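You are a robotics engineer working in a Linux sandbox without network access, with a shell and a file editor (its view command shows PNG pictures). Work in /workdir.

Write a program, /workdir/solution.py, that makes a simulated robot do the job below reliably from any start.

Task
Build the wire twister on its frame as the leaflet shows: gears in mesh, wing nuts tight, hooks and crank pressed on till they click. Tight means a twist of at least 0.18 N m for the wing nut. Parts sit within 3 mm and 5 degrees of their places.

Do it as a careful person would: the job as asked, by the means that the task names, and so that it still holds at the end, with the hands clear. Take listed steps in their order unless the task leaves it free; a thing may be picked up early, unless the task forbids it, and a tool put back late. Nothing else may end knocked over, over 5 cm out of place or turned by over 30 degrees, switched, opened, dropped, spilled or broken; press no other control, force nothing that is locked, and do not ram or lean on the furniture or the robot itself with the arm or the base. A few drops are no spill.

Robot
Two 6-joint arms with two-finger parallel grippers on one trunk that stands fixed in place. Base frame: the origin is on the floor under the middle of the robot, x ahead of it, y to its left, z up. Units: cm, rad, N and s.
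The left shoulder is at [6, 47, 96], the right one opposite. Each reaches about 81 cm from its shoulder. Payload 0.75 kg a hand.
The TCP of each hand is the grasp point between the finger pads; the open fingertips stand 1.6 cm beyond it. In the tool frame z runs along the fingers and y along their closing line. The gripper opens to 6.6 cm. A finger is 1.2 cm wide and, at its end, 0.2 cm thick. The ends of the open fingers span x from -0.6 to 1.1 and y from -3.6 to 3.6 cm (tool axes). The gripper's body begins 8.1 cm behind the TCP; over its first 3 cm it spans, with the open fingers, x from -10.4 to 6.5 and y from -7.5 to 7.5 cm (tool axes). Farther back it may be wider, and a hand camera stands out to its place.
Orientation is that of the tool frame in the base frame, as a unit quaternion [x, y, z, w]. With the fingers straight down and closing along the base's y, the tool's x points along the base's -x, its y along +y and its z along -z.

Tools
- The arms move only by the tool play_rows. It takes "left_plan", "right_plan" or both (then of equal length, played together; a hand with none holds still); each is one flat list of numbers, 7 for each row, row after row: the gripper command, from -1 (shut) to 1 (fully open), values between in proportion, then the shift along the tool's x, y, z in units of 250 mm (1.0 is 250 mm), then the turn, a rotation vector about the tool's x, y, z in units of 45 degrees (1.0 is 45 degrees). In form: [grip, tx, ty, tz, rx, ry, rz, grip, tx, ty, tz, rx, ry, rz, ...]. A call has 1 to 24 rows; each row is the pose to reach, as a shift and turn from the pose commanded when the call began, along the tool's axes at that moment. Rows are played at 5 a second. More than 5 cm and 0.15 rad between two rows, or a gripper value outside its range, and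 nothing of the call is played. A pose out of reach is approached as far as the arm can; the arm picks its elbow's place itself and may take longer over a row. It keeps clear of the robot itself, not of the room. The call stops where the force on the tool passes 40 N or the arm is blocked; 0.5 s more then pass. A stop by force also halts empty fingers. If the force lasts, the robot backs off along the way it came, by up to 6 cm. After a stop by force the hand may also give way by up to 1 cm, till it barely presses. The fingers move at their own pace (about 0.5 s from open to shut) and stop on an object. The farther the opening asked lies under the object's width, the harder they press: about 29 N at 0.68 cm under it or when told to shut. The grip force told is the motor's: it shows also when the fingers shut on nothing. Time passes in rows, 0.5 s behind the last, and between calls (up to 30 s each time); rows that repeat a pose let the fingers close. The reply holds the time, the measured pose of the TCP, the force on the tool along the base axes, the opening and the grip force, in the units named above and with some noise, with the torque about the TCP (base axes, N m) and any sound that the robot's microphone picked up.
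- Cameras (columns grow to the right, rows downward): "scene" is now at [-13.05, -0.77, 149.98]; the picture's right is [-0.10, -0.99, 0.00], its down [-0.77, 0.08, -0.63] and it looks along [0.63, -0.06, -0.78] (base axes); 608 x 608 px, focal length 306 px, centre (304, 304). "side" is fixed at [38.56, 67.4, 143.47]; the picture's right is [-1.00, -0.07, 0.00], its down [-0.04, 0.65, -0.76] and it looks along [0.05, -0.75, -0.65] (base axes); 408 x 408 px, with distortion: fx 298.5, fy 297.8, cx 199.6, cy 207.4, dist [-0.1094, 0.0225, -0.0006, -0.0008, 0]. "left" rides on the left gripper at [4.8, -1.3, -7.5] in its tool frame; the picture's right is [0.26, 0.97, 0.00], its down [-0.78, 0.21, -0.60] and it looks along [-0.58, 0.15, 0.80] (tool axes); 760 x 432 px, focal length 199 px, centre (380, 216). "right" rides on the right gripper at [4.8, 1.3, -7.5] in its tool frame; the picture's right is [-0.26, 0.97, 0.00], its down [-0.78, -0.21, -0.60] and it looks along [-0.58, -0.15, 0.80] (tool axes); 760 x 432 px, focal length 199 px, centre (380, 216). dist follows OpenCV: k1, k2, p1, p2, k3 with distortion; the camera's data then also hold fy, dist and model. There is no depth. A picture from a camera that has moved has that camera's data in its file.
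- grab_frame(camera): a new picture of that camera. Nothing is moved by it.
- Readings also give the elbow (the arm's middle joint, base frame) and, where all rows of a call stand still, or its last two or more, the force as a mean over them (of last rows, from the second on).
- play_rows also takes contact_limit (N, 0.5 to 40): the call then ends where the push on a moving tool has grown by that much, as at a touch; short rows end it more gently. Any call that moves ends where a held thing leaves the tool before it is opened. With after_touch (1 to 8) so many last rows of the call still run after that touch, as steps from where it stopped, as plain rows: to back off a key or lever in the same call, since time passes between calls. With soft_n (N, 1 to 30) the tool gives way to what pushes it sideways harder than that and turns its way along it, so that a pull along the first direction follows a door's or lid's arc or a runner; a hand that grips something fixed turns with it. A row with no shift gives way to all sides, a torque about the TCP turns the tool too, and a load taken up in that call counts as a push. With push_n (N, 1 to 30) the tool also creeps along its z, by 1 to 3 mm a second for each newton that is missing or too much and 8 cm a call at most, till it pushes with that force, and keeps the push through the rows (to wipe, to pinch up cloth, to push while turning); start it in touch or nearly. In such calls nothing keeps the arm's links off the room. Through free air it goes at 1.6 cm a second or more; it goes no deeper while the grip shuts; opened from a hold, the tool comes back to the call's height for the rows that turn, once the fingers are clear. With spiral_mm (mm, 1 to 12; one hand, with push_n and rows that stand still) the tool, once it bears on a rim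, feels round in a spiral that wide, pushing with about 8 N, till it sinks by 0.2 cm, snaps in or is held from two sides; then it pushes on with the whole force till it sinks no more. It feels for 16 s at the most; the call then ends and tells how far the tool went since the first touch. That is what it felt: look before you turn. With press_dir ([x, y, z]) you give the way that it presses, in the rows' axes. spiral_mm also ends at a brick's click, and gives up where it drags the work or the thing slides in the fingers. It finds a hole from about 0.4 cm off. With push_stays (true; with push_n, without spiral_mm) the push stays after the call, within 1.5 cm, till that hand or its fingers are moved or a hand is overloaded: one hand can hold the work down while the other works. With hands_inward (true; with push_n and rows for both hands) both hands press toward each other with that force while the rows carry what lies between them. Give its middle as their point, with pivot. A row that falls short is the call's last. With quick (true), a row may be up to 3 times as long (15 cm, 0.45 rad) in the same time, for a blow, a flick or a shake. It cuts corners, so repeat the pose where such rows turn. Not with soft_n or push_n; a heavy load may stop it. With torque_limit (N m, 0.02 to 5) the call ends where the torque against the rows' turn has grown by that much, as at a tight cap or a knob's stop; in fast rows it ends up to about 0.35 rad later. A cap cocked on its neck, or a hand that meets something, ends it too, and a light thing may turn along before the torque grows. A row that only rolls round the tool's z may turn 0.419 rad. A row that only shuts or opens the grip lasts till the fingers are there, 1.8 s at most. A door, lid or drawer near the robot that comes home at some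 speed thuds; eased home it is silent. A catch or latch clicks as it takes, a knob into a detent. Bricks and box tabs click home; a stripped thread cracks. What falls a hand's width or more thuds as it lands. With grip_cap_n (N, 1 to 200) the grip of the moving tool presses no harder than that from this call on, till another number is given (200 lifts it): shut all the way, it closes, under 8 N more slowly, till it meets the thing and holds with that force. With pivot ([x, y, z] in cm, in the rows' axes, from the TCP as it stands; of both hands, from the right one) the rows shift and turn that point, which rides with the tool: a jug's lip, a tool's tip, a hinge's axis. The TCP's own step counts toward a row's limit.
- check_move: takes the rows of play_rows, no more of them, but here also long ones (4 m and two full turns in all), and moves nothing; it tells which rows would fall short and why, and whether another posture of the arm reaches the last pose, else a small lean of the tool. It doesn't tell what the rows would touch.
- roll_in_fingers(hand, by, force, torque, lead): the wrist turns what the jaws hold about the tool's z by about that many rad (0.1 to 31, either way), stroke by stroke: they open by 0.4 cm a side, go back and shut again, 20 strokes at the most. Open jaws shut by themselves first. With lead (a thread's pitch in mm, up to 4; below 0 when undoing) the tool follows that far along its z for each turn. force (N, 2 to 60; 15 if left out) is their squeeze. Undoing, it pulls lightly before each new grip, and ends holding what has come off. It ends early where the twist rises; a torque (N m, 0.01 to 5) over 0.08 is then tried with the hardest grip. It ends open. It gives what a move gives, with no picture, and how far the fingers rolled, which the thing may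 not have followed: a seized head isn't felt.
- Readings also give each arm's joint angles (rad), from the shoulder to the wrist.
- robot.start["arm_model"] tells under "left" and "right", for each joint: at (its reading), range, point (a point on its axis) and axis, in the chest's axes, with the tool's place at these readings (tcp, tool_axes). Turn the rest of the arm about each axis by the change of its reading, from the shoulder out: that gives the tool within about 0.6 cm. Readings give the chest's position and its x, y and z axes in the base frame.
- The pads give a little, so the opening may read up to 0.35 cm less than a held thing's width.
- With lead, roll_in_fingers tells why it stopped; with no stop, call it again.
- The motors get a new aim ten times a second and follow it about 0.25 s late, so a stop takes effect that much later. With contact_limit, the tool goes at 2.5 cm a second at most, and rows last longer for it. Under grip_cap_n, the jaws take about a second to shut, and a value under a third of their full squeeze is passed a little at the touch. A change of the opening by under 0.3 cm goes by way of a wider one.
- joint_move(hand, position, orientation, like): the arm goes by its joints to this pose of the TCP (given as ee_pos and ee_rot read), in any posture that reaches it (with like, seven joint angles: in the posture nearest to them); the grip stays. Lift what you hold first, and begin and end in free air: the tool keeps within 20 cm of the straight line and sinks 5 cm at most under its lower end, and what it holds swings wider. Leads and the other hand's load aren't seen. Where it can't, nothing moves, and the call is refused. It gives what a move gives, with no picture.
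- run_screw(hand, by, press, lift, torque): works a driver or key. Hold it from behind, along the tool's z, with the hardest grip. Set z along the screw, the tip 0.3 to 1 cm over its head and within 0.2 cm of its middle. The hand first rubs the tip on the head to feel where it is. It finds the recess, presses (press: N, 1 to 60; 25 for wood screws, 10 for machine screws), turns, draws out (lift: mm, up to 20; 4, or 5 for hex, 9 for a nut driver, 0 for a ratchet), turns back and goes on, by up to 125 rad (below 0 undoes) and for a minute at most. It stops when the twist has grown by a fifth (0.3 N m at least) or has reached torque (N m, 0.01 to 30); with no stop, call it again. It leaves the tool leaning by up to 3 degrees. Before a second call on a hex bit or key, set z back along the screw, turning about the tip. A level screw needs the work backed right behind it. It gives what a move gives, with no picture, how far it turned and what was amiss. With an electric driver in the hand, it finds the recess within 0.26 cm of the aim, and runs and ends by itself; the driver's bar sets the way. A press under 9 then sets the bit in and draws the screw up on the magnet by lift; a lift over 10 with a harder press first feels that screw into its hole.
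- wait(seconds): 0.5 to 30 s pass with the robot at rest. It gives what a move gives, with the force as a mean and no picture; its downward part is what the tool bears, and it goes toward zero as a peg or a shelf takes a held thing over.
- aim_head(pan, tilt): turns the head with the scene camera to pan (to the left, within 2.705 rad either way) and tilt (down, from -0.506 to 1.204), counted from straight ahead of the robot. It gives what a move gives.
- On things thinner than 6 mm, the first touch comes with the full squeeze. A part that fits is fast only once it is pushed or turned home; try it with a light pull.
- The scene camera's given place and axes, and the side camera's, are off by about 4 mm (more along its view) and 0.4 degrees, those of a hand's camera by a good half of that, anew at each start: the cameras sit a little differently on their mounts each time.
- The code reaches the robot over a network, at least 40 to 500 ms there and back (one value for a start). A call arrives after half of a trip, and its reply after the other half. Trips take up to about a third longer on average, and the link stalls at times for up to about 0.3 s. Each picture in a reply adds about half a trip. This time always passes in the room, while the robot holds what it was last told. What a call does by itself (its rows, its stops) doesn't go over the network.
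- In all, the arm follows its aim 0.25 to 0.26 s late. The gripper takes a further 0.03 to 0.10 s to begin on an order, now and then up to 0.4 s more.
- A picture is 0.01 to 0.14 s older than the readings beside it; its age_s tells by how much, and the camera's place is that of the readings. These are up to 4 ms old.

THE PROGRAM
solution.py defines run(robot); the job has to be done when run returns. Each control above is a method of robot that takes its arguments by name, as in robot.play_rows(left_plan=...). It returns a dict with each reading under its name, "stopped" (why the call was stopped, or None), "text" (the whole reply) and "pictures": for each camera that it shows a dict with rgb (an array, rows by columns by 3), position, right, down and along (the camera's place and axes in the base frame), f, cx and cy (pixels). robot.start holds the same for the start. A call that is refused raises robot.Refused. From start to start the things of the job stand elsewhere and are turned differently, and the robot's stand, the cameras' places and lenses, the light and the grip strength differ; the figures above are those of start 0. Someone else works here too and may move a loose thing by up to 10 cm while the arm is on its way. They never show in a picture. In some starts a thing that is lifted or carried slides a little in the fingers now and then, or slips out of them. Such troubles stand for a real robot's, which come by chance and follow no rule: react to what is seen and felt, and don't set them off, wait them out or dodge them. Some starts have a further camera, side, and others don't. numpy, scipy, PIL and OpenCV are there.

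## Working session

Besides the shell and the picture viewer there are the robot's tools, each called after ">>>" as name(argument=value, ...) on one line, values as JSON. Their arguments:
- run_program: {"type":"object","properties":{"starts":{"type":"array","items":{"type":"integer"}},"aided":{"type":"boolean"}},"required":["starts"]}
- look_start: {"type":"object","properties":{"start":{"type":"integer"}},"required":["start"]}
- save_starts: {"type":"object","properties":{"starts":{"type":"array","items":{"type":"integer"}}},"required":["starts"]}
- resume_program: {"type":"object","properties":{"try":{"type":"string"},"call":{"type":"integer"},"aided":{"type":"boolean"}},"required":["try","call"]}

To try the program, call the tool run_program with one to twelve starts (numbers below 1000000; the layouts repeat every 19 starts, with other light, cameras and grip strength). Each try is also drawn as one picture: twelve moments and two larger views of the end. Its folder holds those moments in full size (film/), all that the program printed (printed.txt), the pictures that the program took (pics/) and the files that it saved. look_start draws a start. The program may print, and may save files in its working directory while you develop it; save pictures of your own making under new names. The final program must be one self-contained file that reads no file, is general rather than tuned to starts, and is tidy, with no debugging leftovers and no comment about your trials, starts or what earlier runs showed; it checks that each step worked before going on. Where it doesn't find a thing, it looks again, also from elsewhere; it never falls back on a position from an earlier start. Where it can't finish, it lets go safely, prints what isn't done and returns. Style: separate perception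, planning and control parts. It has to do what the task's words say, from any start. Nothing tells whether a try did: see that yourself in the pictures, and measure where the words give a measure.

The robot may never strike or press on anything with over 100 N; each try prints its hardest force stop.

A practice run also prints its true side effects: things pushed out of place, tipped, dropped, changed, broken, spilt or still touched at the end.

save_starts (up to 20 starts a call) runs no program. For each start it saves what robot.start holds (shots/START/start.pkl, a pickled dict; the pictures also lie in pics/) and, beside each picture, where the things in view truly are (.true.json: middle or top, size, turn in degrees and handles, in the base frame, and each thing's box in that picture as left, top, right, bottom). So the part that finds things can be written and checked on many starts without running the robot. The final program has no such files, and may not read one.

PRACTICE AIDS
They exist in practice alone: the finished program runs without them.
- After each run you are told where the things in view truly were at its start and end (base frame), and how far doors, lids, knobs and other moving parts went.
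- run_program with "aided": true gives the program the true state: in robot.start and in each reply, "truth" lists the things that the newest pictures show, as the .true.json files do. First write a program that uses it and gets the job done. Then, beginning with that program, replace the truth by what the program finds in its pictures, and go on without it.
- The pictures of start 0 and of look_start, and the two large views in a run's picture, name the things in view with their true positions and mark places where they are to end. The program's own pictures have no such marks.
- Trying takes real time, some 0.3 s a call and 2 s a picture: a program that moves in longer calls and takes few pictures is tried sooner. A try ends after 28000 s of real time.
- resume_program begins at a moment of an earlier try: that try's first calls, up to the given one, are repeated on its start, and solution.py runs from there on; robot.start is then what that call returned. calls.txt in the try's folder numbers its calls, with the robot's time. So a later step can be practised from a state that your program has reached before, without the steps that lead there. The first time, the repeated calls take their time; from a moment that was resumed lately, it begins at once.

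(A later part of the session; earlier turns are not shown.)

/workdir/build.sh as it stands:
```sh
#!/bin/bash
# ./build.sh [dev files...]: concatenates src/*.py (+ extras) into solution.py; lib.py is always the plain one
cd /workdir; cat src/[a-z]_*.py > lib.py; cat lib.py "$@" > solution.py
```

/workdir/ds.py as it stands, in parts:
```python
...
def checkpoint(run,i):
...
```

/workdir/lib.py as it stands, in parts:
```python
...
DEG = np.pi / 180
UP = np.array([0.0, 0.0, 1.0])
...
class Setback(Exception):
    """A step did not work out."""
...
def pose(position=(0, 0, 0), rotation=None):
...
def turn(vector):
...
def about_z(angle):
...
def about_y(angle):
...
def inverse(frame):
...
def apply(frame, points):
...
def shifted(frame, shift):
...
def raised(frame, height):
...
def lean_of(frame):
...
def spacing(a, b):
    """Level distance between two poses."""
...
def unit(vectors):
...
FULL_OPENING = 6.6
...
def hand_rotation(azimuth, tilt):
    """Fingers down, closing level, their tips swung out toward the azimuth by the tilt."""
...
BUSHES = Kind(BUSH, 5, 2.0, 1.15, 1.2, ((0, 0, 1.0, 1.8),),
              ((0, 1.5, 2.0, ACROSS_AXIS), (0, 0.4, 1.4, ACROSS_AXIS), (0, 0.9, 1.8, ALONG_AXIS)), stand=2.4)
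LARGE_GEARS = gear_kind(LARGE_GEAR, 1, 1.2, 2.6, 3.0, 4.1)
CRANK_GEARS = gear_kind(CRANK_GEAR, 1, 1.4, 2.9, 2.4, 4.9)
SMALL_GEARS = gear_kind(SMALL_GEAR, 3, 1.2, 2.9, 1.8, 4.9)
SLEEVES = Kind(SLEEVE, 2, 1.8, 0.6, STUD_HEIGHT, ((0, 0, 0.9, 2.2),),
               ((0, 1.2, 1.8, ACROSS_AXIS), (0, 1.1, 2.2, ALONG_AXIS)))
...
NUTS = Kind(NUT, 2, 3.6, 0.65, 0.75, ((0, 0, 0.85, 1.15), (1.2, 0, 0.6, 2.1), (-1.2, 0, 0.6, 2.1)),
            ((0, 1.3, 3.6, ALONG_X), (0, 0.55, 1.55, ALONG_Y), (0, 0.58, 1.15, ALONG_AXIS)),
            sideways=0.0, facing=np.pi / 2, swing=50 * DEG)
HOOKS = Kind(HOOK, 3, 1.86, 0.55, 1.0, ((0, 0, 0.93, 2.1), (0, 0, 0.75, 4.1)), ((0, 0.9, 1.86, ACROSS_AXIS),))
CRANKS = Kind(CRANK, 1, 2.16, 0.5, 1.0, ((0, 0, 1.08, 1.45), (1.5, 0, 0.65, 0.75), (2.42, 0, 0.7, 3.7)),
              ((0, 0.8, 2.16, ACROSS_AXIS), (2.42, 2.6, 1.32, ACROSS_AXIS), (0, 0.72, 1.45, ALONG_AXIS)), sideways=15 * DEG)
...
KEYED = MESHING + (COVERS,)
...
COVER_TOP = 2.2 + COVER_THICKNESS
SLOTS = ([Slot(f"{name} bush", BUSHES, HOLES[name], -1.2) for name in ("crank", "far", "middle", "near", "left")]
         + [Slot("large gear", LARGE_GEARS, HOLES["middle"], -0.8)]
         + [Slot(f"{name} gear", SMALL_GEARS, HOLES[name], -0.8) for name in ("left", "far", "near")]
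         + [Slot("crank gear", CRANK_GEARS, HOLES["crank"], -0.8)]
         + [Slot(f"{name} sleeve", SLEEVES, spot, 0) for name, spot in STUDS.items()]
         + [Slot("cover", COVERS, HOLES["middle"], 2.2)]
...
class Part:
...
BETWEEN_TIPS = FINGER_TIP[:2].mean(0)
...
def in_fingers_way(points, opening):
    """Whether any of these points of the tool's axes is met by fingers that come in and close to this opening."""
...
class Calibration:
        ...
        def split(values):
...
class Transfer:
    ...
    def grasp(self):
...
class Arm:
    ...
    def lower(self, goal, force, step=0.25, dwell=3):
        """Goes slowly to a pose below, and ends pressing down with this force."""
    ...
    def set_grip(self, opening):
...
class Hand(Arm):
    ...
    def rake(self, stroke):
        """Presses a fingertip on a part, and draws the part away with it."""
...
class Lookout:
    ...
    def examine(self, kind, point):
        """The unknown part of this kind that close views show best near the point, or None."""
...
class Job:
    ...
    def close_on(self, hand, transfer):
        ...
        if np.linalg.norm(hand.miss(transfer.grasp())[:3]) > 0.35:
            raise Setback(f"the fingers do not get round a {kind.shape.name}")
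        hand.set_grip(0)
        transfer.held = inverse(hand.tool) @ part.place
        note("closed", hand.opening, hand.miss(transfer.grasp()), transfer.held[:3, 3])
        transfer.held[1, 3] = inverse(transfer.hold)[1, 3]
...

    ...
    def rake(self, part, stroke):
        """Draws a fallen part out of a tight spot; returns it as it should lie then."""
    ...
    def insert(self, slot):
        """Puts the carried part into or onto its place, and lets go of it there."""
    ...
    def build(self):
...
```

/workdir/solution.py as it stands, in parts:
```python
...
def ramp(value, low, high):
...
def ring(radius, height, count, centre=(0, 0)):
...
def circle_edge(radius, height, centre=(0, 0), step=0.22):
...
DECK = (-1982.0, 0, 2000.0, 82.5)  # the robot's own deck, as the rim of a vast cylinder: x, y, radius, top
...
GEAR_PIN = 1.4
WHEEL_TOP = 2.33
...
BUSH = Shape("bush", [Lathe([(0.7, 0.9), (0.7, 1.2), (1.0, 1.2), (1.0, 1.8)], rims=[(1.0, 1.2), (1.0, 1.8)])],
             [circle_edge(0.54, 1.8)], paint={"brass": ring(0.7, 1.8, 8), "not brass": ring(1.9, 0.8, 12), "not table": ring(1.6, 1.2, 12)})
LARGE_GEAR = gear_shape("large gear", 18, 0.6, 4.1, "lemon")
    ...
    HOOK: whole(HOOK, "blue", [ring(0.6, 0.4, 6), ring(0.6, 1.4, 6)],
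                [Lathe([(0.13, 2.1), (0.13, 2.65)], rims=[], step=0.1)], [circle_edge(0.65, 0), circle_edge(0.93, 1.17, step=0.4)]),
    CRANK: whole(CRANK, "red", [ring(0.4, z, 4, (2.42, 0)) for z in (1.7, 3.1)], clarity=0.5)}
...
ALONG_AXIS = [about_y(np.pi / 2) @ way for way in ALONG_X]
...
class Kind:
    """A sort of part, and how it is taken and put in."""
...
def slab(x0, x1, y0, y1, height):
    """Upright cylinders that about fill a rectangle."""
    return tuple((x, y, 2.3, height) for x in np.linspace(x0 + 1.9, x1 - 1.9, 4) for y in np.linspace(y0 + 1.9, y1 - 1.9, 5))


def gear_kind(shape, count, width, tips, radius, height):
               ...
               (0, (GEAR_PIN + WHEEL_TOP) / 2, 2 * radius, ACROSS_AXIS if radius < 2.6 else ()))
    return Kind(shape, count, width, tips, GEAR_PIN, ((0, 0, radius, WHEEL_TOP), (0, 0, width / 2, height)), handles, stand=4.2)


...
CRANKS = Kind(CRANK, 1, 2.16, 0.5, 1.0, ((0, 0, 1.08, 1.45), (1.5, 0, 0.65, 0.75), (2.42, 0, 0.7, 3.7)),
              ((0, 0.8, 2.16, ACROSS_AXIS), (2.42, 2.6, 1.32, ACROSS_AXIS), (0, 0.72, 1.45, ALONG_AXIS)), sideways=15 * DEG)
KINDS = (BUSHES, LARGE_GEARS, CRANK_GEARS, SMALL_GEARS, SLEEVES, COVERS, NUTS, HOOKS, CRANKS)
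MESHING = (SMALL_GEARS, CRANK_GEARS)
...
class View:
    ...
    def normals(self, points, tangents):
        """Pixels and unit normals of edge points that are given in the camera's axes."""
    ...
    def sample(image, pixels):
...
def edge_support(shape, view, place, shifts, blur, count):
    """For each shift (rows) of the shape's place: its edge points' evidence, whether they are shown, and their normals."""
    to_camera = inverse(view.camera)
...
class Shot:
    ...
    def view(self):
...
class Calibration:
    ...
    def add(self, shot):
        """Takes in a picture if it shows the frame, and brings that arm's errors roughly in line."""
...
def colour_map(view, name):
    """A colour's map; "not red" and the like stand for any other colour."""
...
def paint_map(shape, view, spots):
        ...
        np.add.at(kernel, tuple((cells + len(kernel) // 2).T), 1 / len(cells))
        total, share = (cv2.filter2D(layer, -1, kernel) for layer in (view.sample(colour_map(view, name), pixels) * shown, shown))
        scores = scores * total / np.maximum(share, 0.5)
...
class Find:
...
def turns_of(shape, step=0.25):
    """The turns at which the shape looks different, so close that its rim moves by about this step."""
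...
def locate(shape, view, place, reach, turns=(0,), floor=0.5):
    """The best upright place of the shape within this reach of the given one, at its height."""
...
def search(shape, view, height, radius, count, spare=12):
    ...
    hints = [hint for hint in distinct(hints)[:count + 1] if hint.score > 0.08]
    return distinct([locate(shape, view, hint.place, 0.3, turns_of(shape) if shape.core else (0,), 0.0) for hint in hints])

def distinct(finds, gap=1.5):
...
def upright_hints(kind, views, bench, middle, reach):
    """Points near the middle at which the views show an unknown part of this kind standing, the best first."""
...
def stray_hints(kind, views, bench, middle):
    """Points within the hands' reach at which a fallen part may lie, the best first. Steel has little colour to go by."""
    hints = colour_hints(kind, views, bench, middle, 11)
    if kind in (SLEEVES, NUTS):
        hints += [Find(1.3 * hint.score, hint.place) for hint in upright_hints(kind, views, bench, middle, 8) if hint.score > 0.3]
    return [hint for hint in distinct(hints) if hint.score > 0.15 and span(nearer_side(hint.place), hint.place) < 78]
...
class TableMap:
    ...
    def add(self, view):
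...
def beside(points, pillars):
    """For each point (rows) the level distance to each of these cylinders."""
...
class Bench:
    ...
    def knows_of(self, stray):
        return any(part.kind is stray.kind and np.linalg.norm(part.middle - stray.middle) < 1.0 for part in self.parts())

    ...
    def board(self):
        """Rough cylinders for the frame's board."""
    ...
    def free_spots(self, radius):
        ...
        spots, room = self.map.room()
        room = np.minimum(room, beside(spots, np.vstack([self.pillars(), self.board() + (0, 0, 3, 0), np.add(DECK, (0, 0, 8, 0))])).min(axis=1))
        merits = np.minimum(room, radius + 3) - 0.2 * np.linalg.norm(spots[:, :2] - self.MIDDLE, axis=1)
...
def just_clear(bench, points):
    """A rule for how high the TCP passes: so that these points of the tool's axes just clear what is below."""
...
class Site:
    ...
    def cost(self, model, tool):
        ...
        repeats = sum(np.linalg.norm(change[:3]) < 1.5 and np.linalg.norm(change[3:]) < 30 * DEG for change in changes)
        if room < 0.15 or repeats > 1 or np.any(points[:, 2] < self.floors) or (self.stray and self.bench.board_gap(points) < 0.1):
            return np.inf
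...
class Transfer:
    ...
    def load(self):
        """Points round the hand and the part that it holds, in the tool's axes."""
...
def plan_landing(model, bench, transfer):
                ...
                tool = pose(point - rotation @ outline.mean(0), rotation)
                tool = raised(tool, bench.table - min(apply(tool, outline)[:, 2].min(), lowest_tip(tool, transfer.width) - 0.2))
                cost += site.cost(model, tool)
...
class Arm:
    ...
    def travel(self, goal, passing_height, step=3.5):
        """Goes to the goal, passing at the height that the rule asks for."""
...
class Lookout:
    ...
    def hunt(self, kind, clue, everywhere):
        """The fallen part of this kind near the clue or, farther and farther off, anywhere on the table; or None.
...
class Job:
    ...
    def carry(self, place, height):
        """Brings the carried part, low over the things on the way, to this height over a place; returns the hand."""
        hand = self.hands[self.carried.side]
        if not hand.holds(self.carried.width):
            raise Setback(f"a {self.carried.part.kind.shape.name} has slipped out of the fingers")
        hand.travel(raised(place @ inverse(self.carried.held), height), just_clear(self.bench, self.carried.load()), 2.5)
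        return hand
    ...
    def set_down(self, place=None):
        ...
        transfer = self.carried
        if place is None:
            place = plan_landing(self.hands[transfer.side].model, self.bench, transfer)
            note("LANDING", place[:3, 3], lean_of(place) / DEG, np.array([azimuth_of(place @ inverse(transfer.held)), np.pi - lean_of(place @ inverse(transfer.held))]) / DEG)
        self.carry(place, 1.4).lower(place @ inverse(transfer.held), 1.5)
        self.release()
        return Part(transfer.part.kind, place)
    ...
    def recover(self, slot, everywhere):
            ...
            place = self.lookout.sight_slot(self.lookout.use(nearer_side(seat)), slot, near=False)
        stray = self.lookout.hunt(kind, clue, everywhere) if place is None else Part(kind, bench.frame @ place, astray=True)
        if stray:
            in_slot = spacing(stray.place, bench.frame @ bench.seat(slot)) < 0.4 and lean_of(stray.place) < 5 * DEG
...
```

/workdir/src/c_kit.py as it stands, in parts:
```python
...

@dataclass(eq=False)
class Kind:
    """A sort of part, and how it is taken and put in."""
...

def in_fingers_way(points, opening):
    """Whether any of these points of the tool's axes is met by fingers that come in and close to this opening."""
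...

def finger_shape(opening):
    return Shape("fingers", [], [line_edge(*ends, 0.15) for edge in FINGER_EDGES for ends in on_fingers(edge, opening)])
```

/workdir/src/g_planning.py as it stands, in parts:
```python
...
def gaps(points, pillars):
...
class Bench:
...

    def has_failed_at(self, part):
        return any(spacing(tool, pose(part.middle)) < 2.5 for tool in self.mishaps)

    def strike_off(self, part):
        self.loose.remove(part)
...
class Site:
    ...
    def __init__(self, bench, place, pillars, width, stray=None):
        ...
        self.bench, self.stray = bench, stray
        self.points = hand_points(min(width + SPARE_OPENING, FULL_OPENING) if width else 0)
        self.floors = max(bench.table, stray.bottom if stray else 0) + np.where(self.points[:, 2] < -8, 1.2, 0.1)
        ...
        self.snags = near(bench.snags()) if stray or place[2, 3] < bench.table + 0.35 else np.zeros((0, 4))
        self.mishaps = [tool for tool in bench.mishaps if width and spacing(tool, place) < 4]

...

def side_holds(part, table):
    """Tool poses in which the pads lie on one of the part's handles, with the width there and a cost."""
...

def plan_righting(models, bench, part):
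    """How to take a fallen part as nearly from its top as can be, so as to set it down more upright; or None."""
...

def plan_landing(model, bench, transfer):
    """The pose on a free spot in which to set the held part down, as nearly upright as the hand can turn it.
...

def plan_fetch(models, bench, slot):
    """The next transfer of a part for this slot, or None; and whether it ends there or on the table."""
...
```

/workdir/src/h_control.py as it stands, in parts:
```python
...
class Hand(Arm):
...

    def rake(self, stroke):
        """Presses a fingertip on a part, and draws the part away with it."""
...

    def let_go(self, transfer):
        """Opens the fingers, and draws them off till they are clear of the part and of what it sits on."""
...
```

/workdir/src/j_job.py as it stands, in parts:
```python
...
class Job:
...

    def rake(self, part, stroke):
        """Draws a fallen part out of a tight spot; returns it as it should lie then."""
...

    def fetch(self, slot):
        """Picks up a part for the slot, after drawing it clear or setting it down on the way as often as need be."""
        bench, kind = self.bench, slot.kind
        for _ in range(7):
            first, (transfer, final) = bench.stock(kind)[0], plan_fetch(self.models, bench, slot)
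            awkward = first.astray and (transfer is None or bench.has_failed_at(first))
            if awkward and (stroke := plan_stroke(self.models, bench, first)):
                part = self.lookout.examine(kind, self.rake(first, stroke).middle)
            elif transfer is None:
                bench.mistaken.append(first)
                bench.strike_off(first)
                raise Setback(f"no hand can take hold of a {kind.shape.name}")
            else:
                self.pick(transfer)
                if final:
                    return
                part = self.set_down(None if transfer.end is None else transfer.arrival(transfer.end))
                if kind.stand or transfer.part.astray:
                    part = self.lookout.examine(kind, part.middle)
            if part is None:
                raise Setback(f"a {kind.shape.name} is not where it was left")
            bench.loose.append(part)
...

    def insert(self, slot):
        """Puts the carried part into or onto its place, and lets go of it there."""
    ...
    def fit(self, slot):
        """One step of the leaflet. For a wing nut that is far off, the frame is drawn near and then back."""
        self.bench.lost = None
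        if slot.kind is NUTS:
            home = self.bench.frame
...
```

```bash
cd /workdir && cp -r src /tmp/src_bak8
python3 - <<'EOF'
import re
p='/workdir/src/g_planning.py';s=open(p).read()
old=s[s.index('def side_holds(part, table):'):s.index('def plan_righting')]
new='''def levelled(rotation):
    """The hand's rotation, turned by the least that makes its closing line level."""
    line = rotation[:, 1]
    return turn(np.arcsin(line[2]) * unit(np.cross(UP, line))) @ rotation


def side_holds(part, table):
    """Tool poses in which the pads lie on one of the part's handles, with the width there and a cost."""
    kind, floor = part.kind, max(table, part.bottom)
    for x, height, width, ways in kind.handles:
        for way, tilt in itertools.product(ways, np.arange(-180, 180, 4) * DEG):
            on_part = way @ hand_rotation(0, tilt)
            rotation = part.place[:3, :3] @ on_part
            slope = abs(rotation[2, 1])
            if slope < 0.4 and rotation[2, 2] < -0.55:
                rotation = levelled(rotation)
                tool = pose(apply(part.place, (x, 0, height)) - rotation @ (BETWEEN_TIPS - 0.35 * UP), rotation)
                tool = raised(tool, -slope * width / 2)
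                lift = max(0, floor + 0.2 - lowest_tip(tool, width))
                tool = raised(tool, lift)
                if lift < 0.5 + slope * width / 2 and not in_fingers_way(apply(inverse(tool) @ part.place, kind.outline), width):
                    turning = np.pi - lean_of(on_part) + 4 * abs(on_part[2, 1])
                    yield tool, width, 3 * turning + 2 * lift + 4 * slope + 3 * (width > 2 * kind.width)


'''
open(p,'w').write(s.replace(old,new))
EOF
./build.sh dev.py
cat > /tmp/s4.py <<'EOF'
import sys;sys.path.insert(0,'/workdir')
from ds import *
import copy,time,collections
half=int(sys.argv[1]);rng=np.random.default_rng(half)
run=('035_start41','035_start43')[half]
def rest(kind,xy,floor,az,lean,roll):
    if kind is NUTS and 60<lean<150: roll=(np.pi/2+rng.choice([-1,1])*15*DEG)
    if kind is CRANKS and lean: roll=(np.pi/2+rng.uniform(-.15,.15))*np.sign(roll)
    p=pose((0,0,0),about_z(az)@about_y(lean*DEG)@about_z(roll));o=apply(p,kind.outline)
    return shifted(p,np.r_[xy-o.mean(0)[:2],floor-o[:,2].min()])
CASES=[(BUSHES,76),(BUSHES,180),(BUSHES,0),(SLEEVES,90),(SLEEVES,0),(HOOKS,90),(NUTS,100),(NUTS,180),(NUTS,0),(CRANKS,87),(SMALL_GEARS,45),(SMALL_GEARS,116),(CRANK_GEARS,126),(CRANK_GEARS,35),(LARGE_GEARS,29)]
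CK={}
for kind,lean in CASES:
  row=''
  for where in ('open','foot','top'):
    row+=' '+where+':'
    for rep in range(4):
      i=rng.choice([i for i,s in enumerate(SLOTS) if s.kind is kind]);slot=SLOTS[i]
      if i not in CK: CK[i]=checkpoint(run,i+1)
      ck=CK[i];b=copy.copy(ck['bench']);b.loose=list(b.loose);b.loose.remove(b.stock(kind)[0]);models=[h.model for h in ck['hands'].values()]
      for _ in range(2000):
        az=rng.uniform(-3,3);roll=rng.uniform(-3,3);floor=b.table
        if where=='open': xy=np.array([rng.uniform(32,64),rng.uniform(-30,25)])
        else: xy=apply(b.frame,(rng.uniform(-10,10),rng.uniform(-14,11),0))[:2]
        if where=='top': floor=b.frame[2,3]+(COVER_TOP if i>12 else 0)
        part=Part(kind,rest(kind,xy,floor,az,lean,roll),astray=True);o=apply(part.place,kind.outline)
        if gaps(o+[0,0,.05],b.pillars()).min()<0: continue
        if where=='top':
            x,y,_=apply(inverse(b.frame),part.middle)
            if abs(x)<5.5 and -9<y<6: break
        elif gaps(o,b.stands).min()>0 and (b.board_gap(o)>2 if where=='open' else 0<b.board_gap(o)<.25): break
      else: row+='-';continue
      b.loose.append(part)
      tr=best_transfer(models,b,[part],b.frame@b.seat(slot),kind in KEYED,kind.swing)
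      if tr: row+='D';continue
      tr=plan_righting(models,b,part)
      if tr is None: row+='N';continue
      tr.held=inverse(tr.hold);b.loose.remove(part)
      try: pl=plan_landing(ck['hands'][tr.side].model,b,tr);row+=str(int(lean_of(pl)/DEG/20))
      except Setback: row+='L'
  print('%-11s %3d'%(kind.shape.name,lean),row,flush=True)
EOF
(timeout 500 python3 /tmp/s4.py 0 > /tmp/s4_0.txt 2>&1 & timeout 500 python3 /tmp/s4.py 1 > /tmp/s4_1.txt 2>&1; wait); paste /tmp/s4_0.txt <(cut -c16- /tmp/s4_1.txt)
```

```text
bush         76  open:D1D0 foot:N2NN top:322D	  open:1D0D foot:303N top:22DN
bush        180  open:4444 foot:444N top:4444	  open:4444 foot:N4N4 top:4444
bush          0  open:DDDD foot:NDND top:DDDD	  open:DDDD foot:D0DD top:DDDD
sleeve       90  open:0000 foot:4NN4 top:N04N	  open:0000 foot:40NN top:334N
sleeve        0  open:D0DD foot:000D top:D0DN	  open:DDD0 foot:0DDD top:NDD0
hook         90  open:1010 foot:NNNN top:0NNN	  open:N100 foot:NNNN top:NNNN
wing nut    100  open:0N01 foot:NNNN top:02N4	  open:0111 foot:NNNN top:303N
wing nut    180  open:4454 foot:4NNN top:444N	  open:4444 foot:NN44 top:4454
wing nut      0  open:D0D0 foot:00N0 top:0N0D	  open:D000 foot:NNNN top:DND0
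crank        87  open:0410 foot:N0NN top:N4N0	  open:0000 foot:N0NN top:NNN4
small gear   45  open:DDDD foot:D21N top:00DD	  open:DDDD foot:00DN top:D1DD
small gear  116  open:0210 foot:3N13 top:53NN	  open:0310 foot:N1NN top:3310
crank gear  126  open:1311 foot:2NNN top:1541	  open:1323 foot:3NN4 top:4444
crank gear   35  open:DDDD foot:DDDN top:DDDD	  open:DDDD foot:0DD1 top:DDDD
Traceback (most recent call last):	  open:DDDD foot:NDDD top:D0DD
  File "/tmp/s4.py", line 20, in <module>	
    ck=CK[i];b=copy.copy(ck['bench']);b.loose=list(b.loose);b.loose.remove(b.stock(kind)[0]);models=[h.model for h in ck['hands'].values()]	
                                                                           ~~~~~~~~~~~~~^^^	
IndexError: list index out of range	
```

```bash
cd /workdir && python3 - <<'EOF'
p='/workdir/src/g_planning.py';s=open(p).read()
old=s[s.index('def side_holds(part, table):'):s.index('def plan_landing')]
new='''def pads_on(point, rotation, width, floor, deeper=0.0):
    """The tool's pose with its pads on either side of a point, lifted off the floor if need be; and that lift."""
    tool = pose(point - deeper * UP - rotation @ (BETWEEN_TIPS - 0.35 * UP), rotation)
    lift = max(0, floor + 0.2 - lowest_tip(tool, width))
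    return raised(tool, lift), lift - deeper


def side_holds(part, floor):
    """Tool poses in which the pads lie on one of the part's handles, with the width there and a cost."""
    kind = part.kind
    for x, height, width, ways in kind.handles:
        for way, tilt in itertools.product(ways, np.arange(-180, 180, 4) * DEG):
            on_part = way @ hand_rotation(0, tilt)
            square = part.place[:3, :3] @ on_part
            slope, turning = abs(square[2, 1]), np.pi - lean_of(on_part) + 4 * abs(on_part[2, 1])
            if slope > 0.35 or square[2, 2] > -0.6:
                continue
            level = [(levelled(square), slope * width / 2)] if slope > 0.1 and ways is not ACROSS_AXIS else []
            for rotation, deeper in [(square, 0)] + level:
                tool, lift = pads_on(apply(part.place, (x, 0, height)), rotation, width, floor, deeper)
                if lift < 0.5 and not in_fingers_way(apply(inverse(tool) @ part.place, kind.outline), width):
                    yield tool, width, 3 * turning + 2 * max(lift, 0) + 2 * slope + 3 * (width > 2 * kind.width)


def pinches(part, floor):
    """The same for holds across the part's middle in any direction, where it is met at two opposite points."""
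    outline = apply(part.place, part.kind.outline)
    for azimuth, tilt in itertools.product(np.arange(0, 360, 10) * DEG, np.arange(-12, 49, 6) * DEG):
        tool, lift = pads_on(part.middle, hand_rotation(azimuth, tilt), 0, floor)
        local = apply(inverse(tool), outline)
        met, near = (local[between_fingers(local, margin)] for margin in (-0.1, 0.3))
        if lift < 0.5 and len(met):
            low, high = met[met[:, 1].argmin()], met[met[:, 1].argmax()]
            width = high[1] - low[1]
            askew = np.linalg.norm(high - low - (0, width, 0)) / max(width, 0.1) + np.ptp(near[:, 1]) - width
            if 0.8 < width < FULL_OPENING - SPARE_OPENING and askew < 0.9:
                yield tool @ pose((0, (low[1] + high[1]) / 2, 0)), width, 4 * askew


def plan_righting(models, bench, part):
    """How to take a fallen part as nearly from its top as can be, so as to set it down more upright; or None.

    Where none of its handles can be got at, it is just pinched so as to bring it out into the open.
    """
    @functools.cache
    def site(width):
        return Site(bench, part.place, bench.pillars(part.place), width, part)

    best = None
    for holds in (side_holds, pinches):
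        for tool, width, cost in sorted(holds(part, max(bench.table, part.bottom)), key=lambda hold: hold[2]):
            for model in models:
                limit = best.cost if best else np.inf
                if cost < limit and (total := cost + site(round(width, 1)).cost(model, tool)) < limit:
                    best = Transfer(part, model.side, inverse(part.place) @ tool, width, None, total)
        if best:
            break
    return best


'''
s=s.replace(old,new)
s=s.replace(s[s.index('@dataclass\nclass Stroke:'):s.index('def plan_fetch')],'')
s=s.replace("hand_points(min(width + SPARE_OPENING, FULL_OPENING) if width else 0)","hand_points(min(width + SPARE_OPENING, FULL_OPENING))")
s=s.replace("if width and spacing(tool, place) < 4]","if spacing(tool, place) < 4]")
s=s.replace(s[s.index('    def has_failed_at(self, part):'):s.index('    def strike_off')],'')
open(p,'w').write(s)

p='/workdir/src/c_kit.py';s=open(p).read()
old=s[s.index('def in_fingers_way'):s.index('def finger_shape')]
new='''def between_fingers(points, margin):
    """Which of these points of the tool's axes lie where the fingers close, or within a margin of it."""
    x, back = points[:, 0], BETWEEN_TIPS[2] + margin - points[:, 2]
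    return (back > 0) & (x > -0.15 - margin - 0.36 * back) & (x < 0.8 + margin + 0.25 * back)


def in_fingers_way(points, opening):
    """Whether any of these points is met by fingers that come in and close to this opening."""
    return np.any(between_fingers(points, 0.15) & (np.abs(points[:, 1]) > opening / 2 + 0.15))


'''
open(p,'w').write(s.replace(old,new))

p='/workdir/src/h_control.py';s=open(p).read()
s=s.replace(s[s.index('    def rake(self, stroke):'):s.index('    def let_go')],'')
open(p,'w').write(s)

p='/workdir/src/j_job.py';s=open(p).read()
s=s.replace(s[s.index('    def rake(self, part, stroke):'):s.index('    def fetch')],'')
old=s[s.index('    def fetch'):s.index('    def insert')]
new='''    def fetch(self, slot):
        """Picks up a part for the slot, after setting it down on the way as often as need be."""
        bench, kind = self.bench, slot.kind
        for _ in range(7):
            transfer, final = plan_fetch(self.models, bench, slot)
            if transfer is None:
                bench.mistaken.append(bench.stock(kind)[0])
                bench.strike_off(bench.mistaken[-1])
                raise Setback(f"no hand can take hold of a {kind.shape.name}")
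            self.pick(transfer)
            if final:
                return
            part = self.set_down(None if transfer.end is None else transfer.arrival(transfer.end))
            if kind.stand or transfer.part.astray:
                part = self.lookout.examine(kind, part.middle)
            if part is None:
                raise Setback(f"a {kind.shape.name} is not where it was left")
            bench.loose.append(part)
        raise Setback(f"a {kind.shape.name} will not stand up")

'''
s=s.replace(old,new)
s=s.replace('''        self.bench.lost = None
        if slot.kind is NUTS:''','''        self.bench.lost, self.bench.mishaps = None, []
        if slot.kind is NUTS:''')
open(p,'w').write(s)
EOF
./build.sh dev.py
sed -i "s/b.loose.remove(b.stock(kind)\[0\]);/b.loose=[p for p in b.loose if p not in b.stock(kind)[:1]];/; s/row+=str(int(lean_of(pl)\/DEG\/20))/row+=str(int(lean_of(pl)\/DEG\/20)) if any(tr.width==h[2] for h in kind.handles) else 'p'/" /tmp/s4.py
(timeout 500 python3 /tmp/s4.py 0 > /tmp/s4_0.txt 2>&1 & timeout 500 python3 /tmp/s4.py 1 > /tmp/s4_1.txt 2>&1; wait); paste /tmp/s4_0.txt <(cut -c16- /tmp/s4_1.txt)
```

```text
bush         76  open:D0D0 foot:42N4 top:222D	  open:0D0D foot:3010 top:00D1
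bush        180  open:4444 foot:444N top:4444	  open:4444 foot:N4N4 top:4444
bush          0  open:DDDD foot:NDND top:DDDD	  open:DDDD foot:D0DD top:DDDD
sleeve       90  open:0000 foot:4NN4 top:N041	  open:0000 foot:40NN top:324N
sleeve        0  open:D0DD foot:000D top:D0DN	  open:DDD0 foot:0DDD top:NDD0
hook         90  open:1000 foot:NppN top:0p00	  open:1100 foot:pNN0 top:3N03
wing nut    100  open:0p01 foot:ppNp top:02p4	  open:0111 foot:ppNp top:303p
wing nut    180  open:4454 foot:4NNp top:444p	  open:4444 foot:pN44 top:4454
wing nut      0  open:D0D0 foot:00N0 top:0p0D	  open:D000 foot:ppNN top:DpD0
crank        87  open:0400 foot:p0NN top:p4N0	  open:0000 foot:N0Np top:ppp4
small gear   45  open:DDDD foot:D10N top:00DD	  open:DDDD foot:00DN top:D1DD
```

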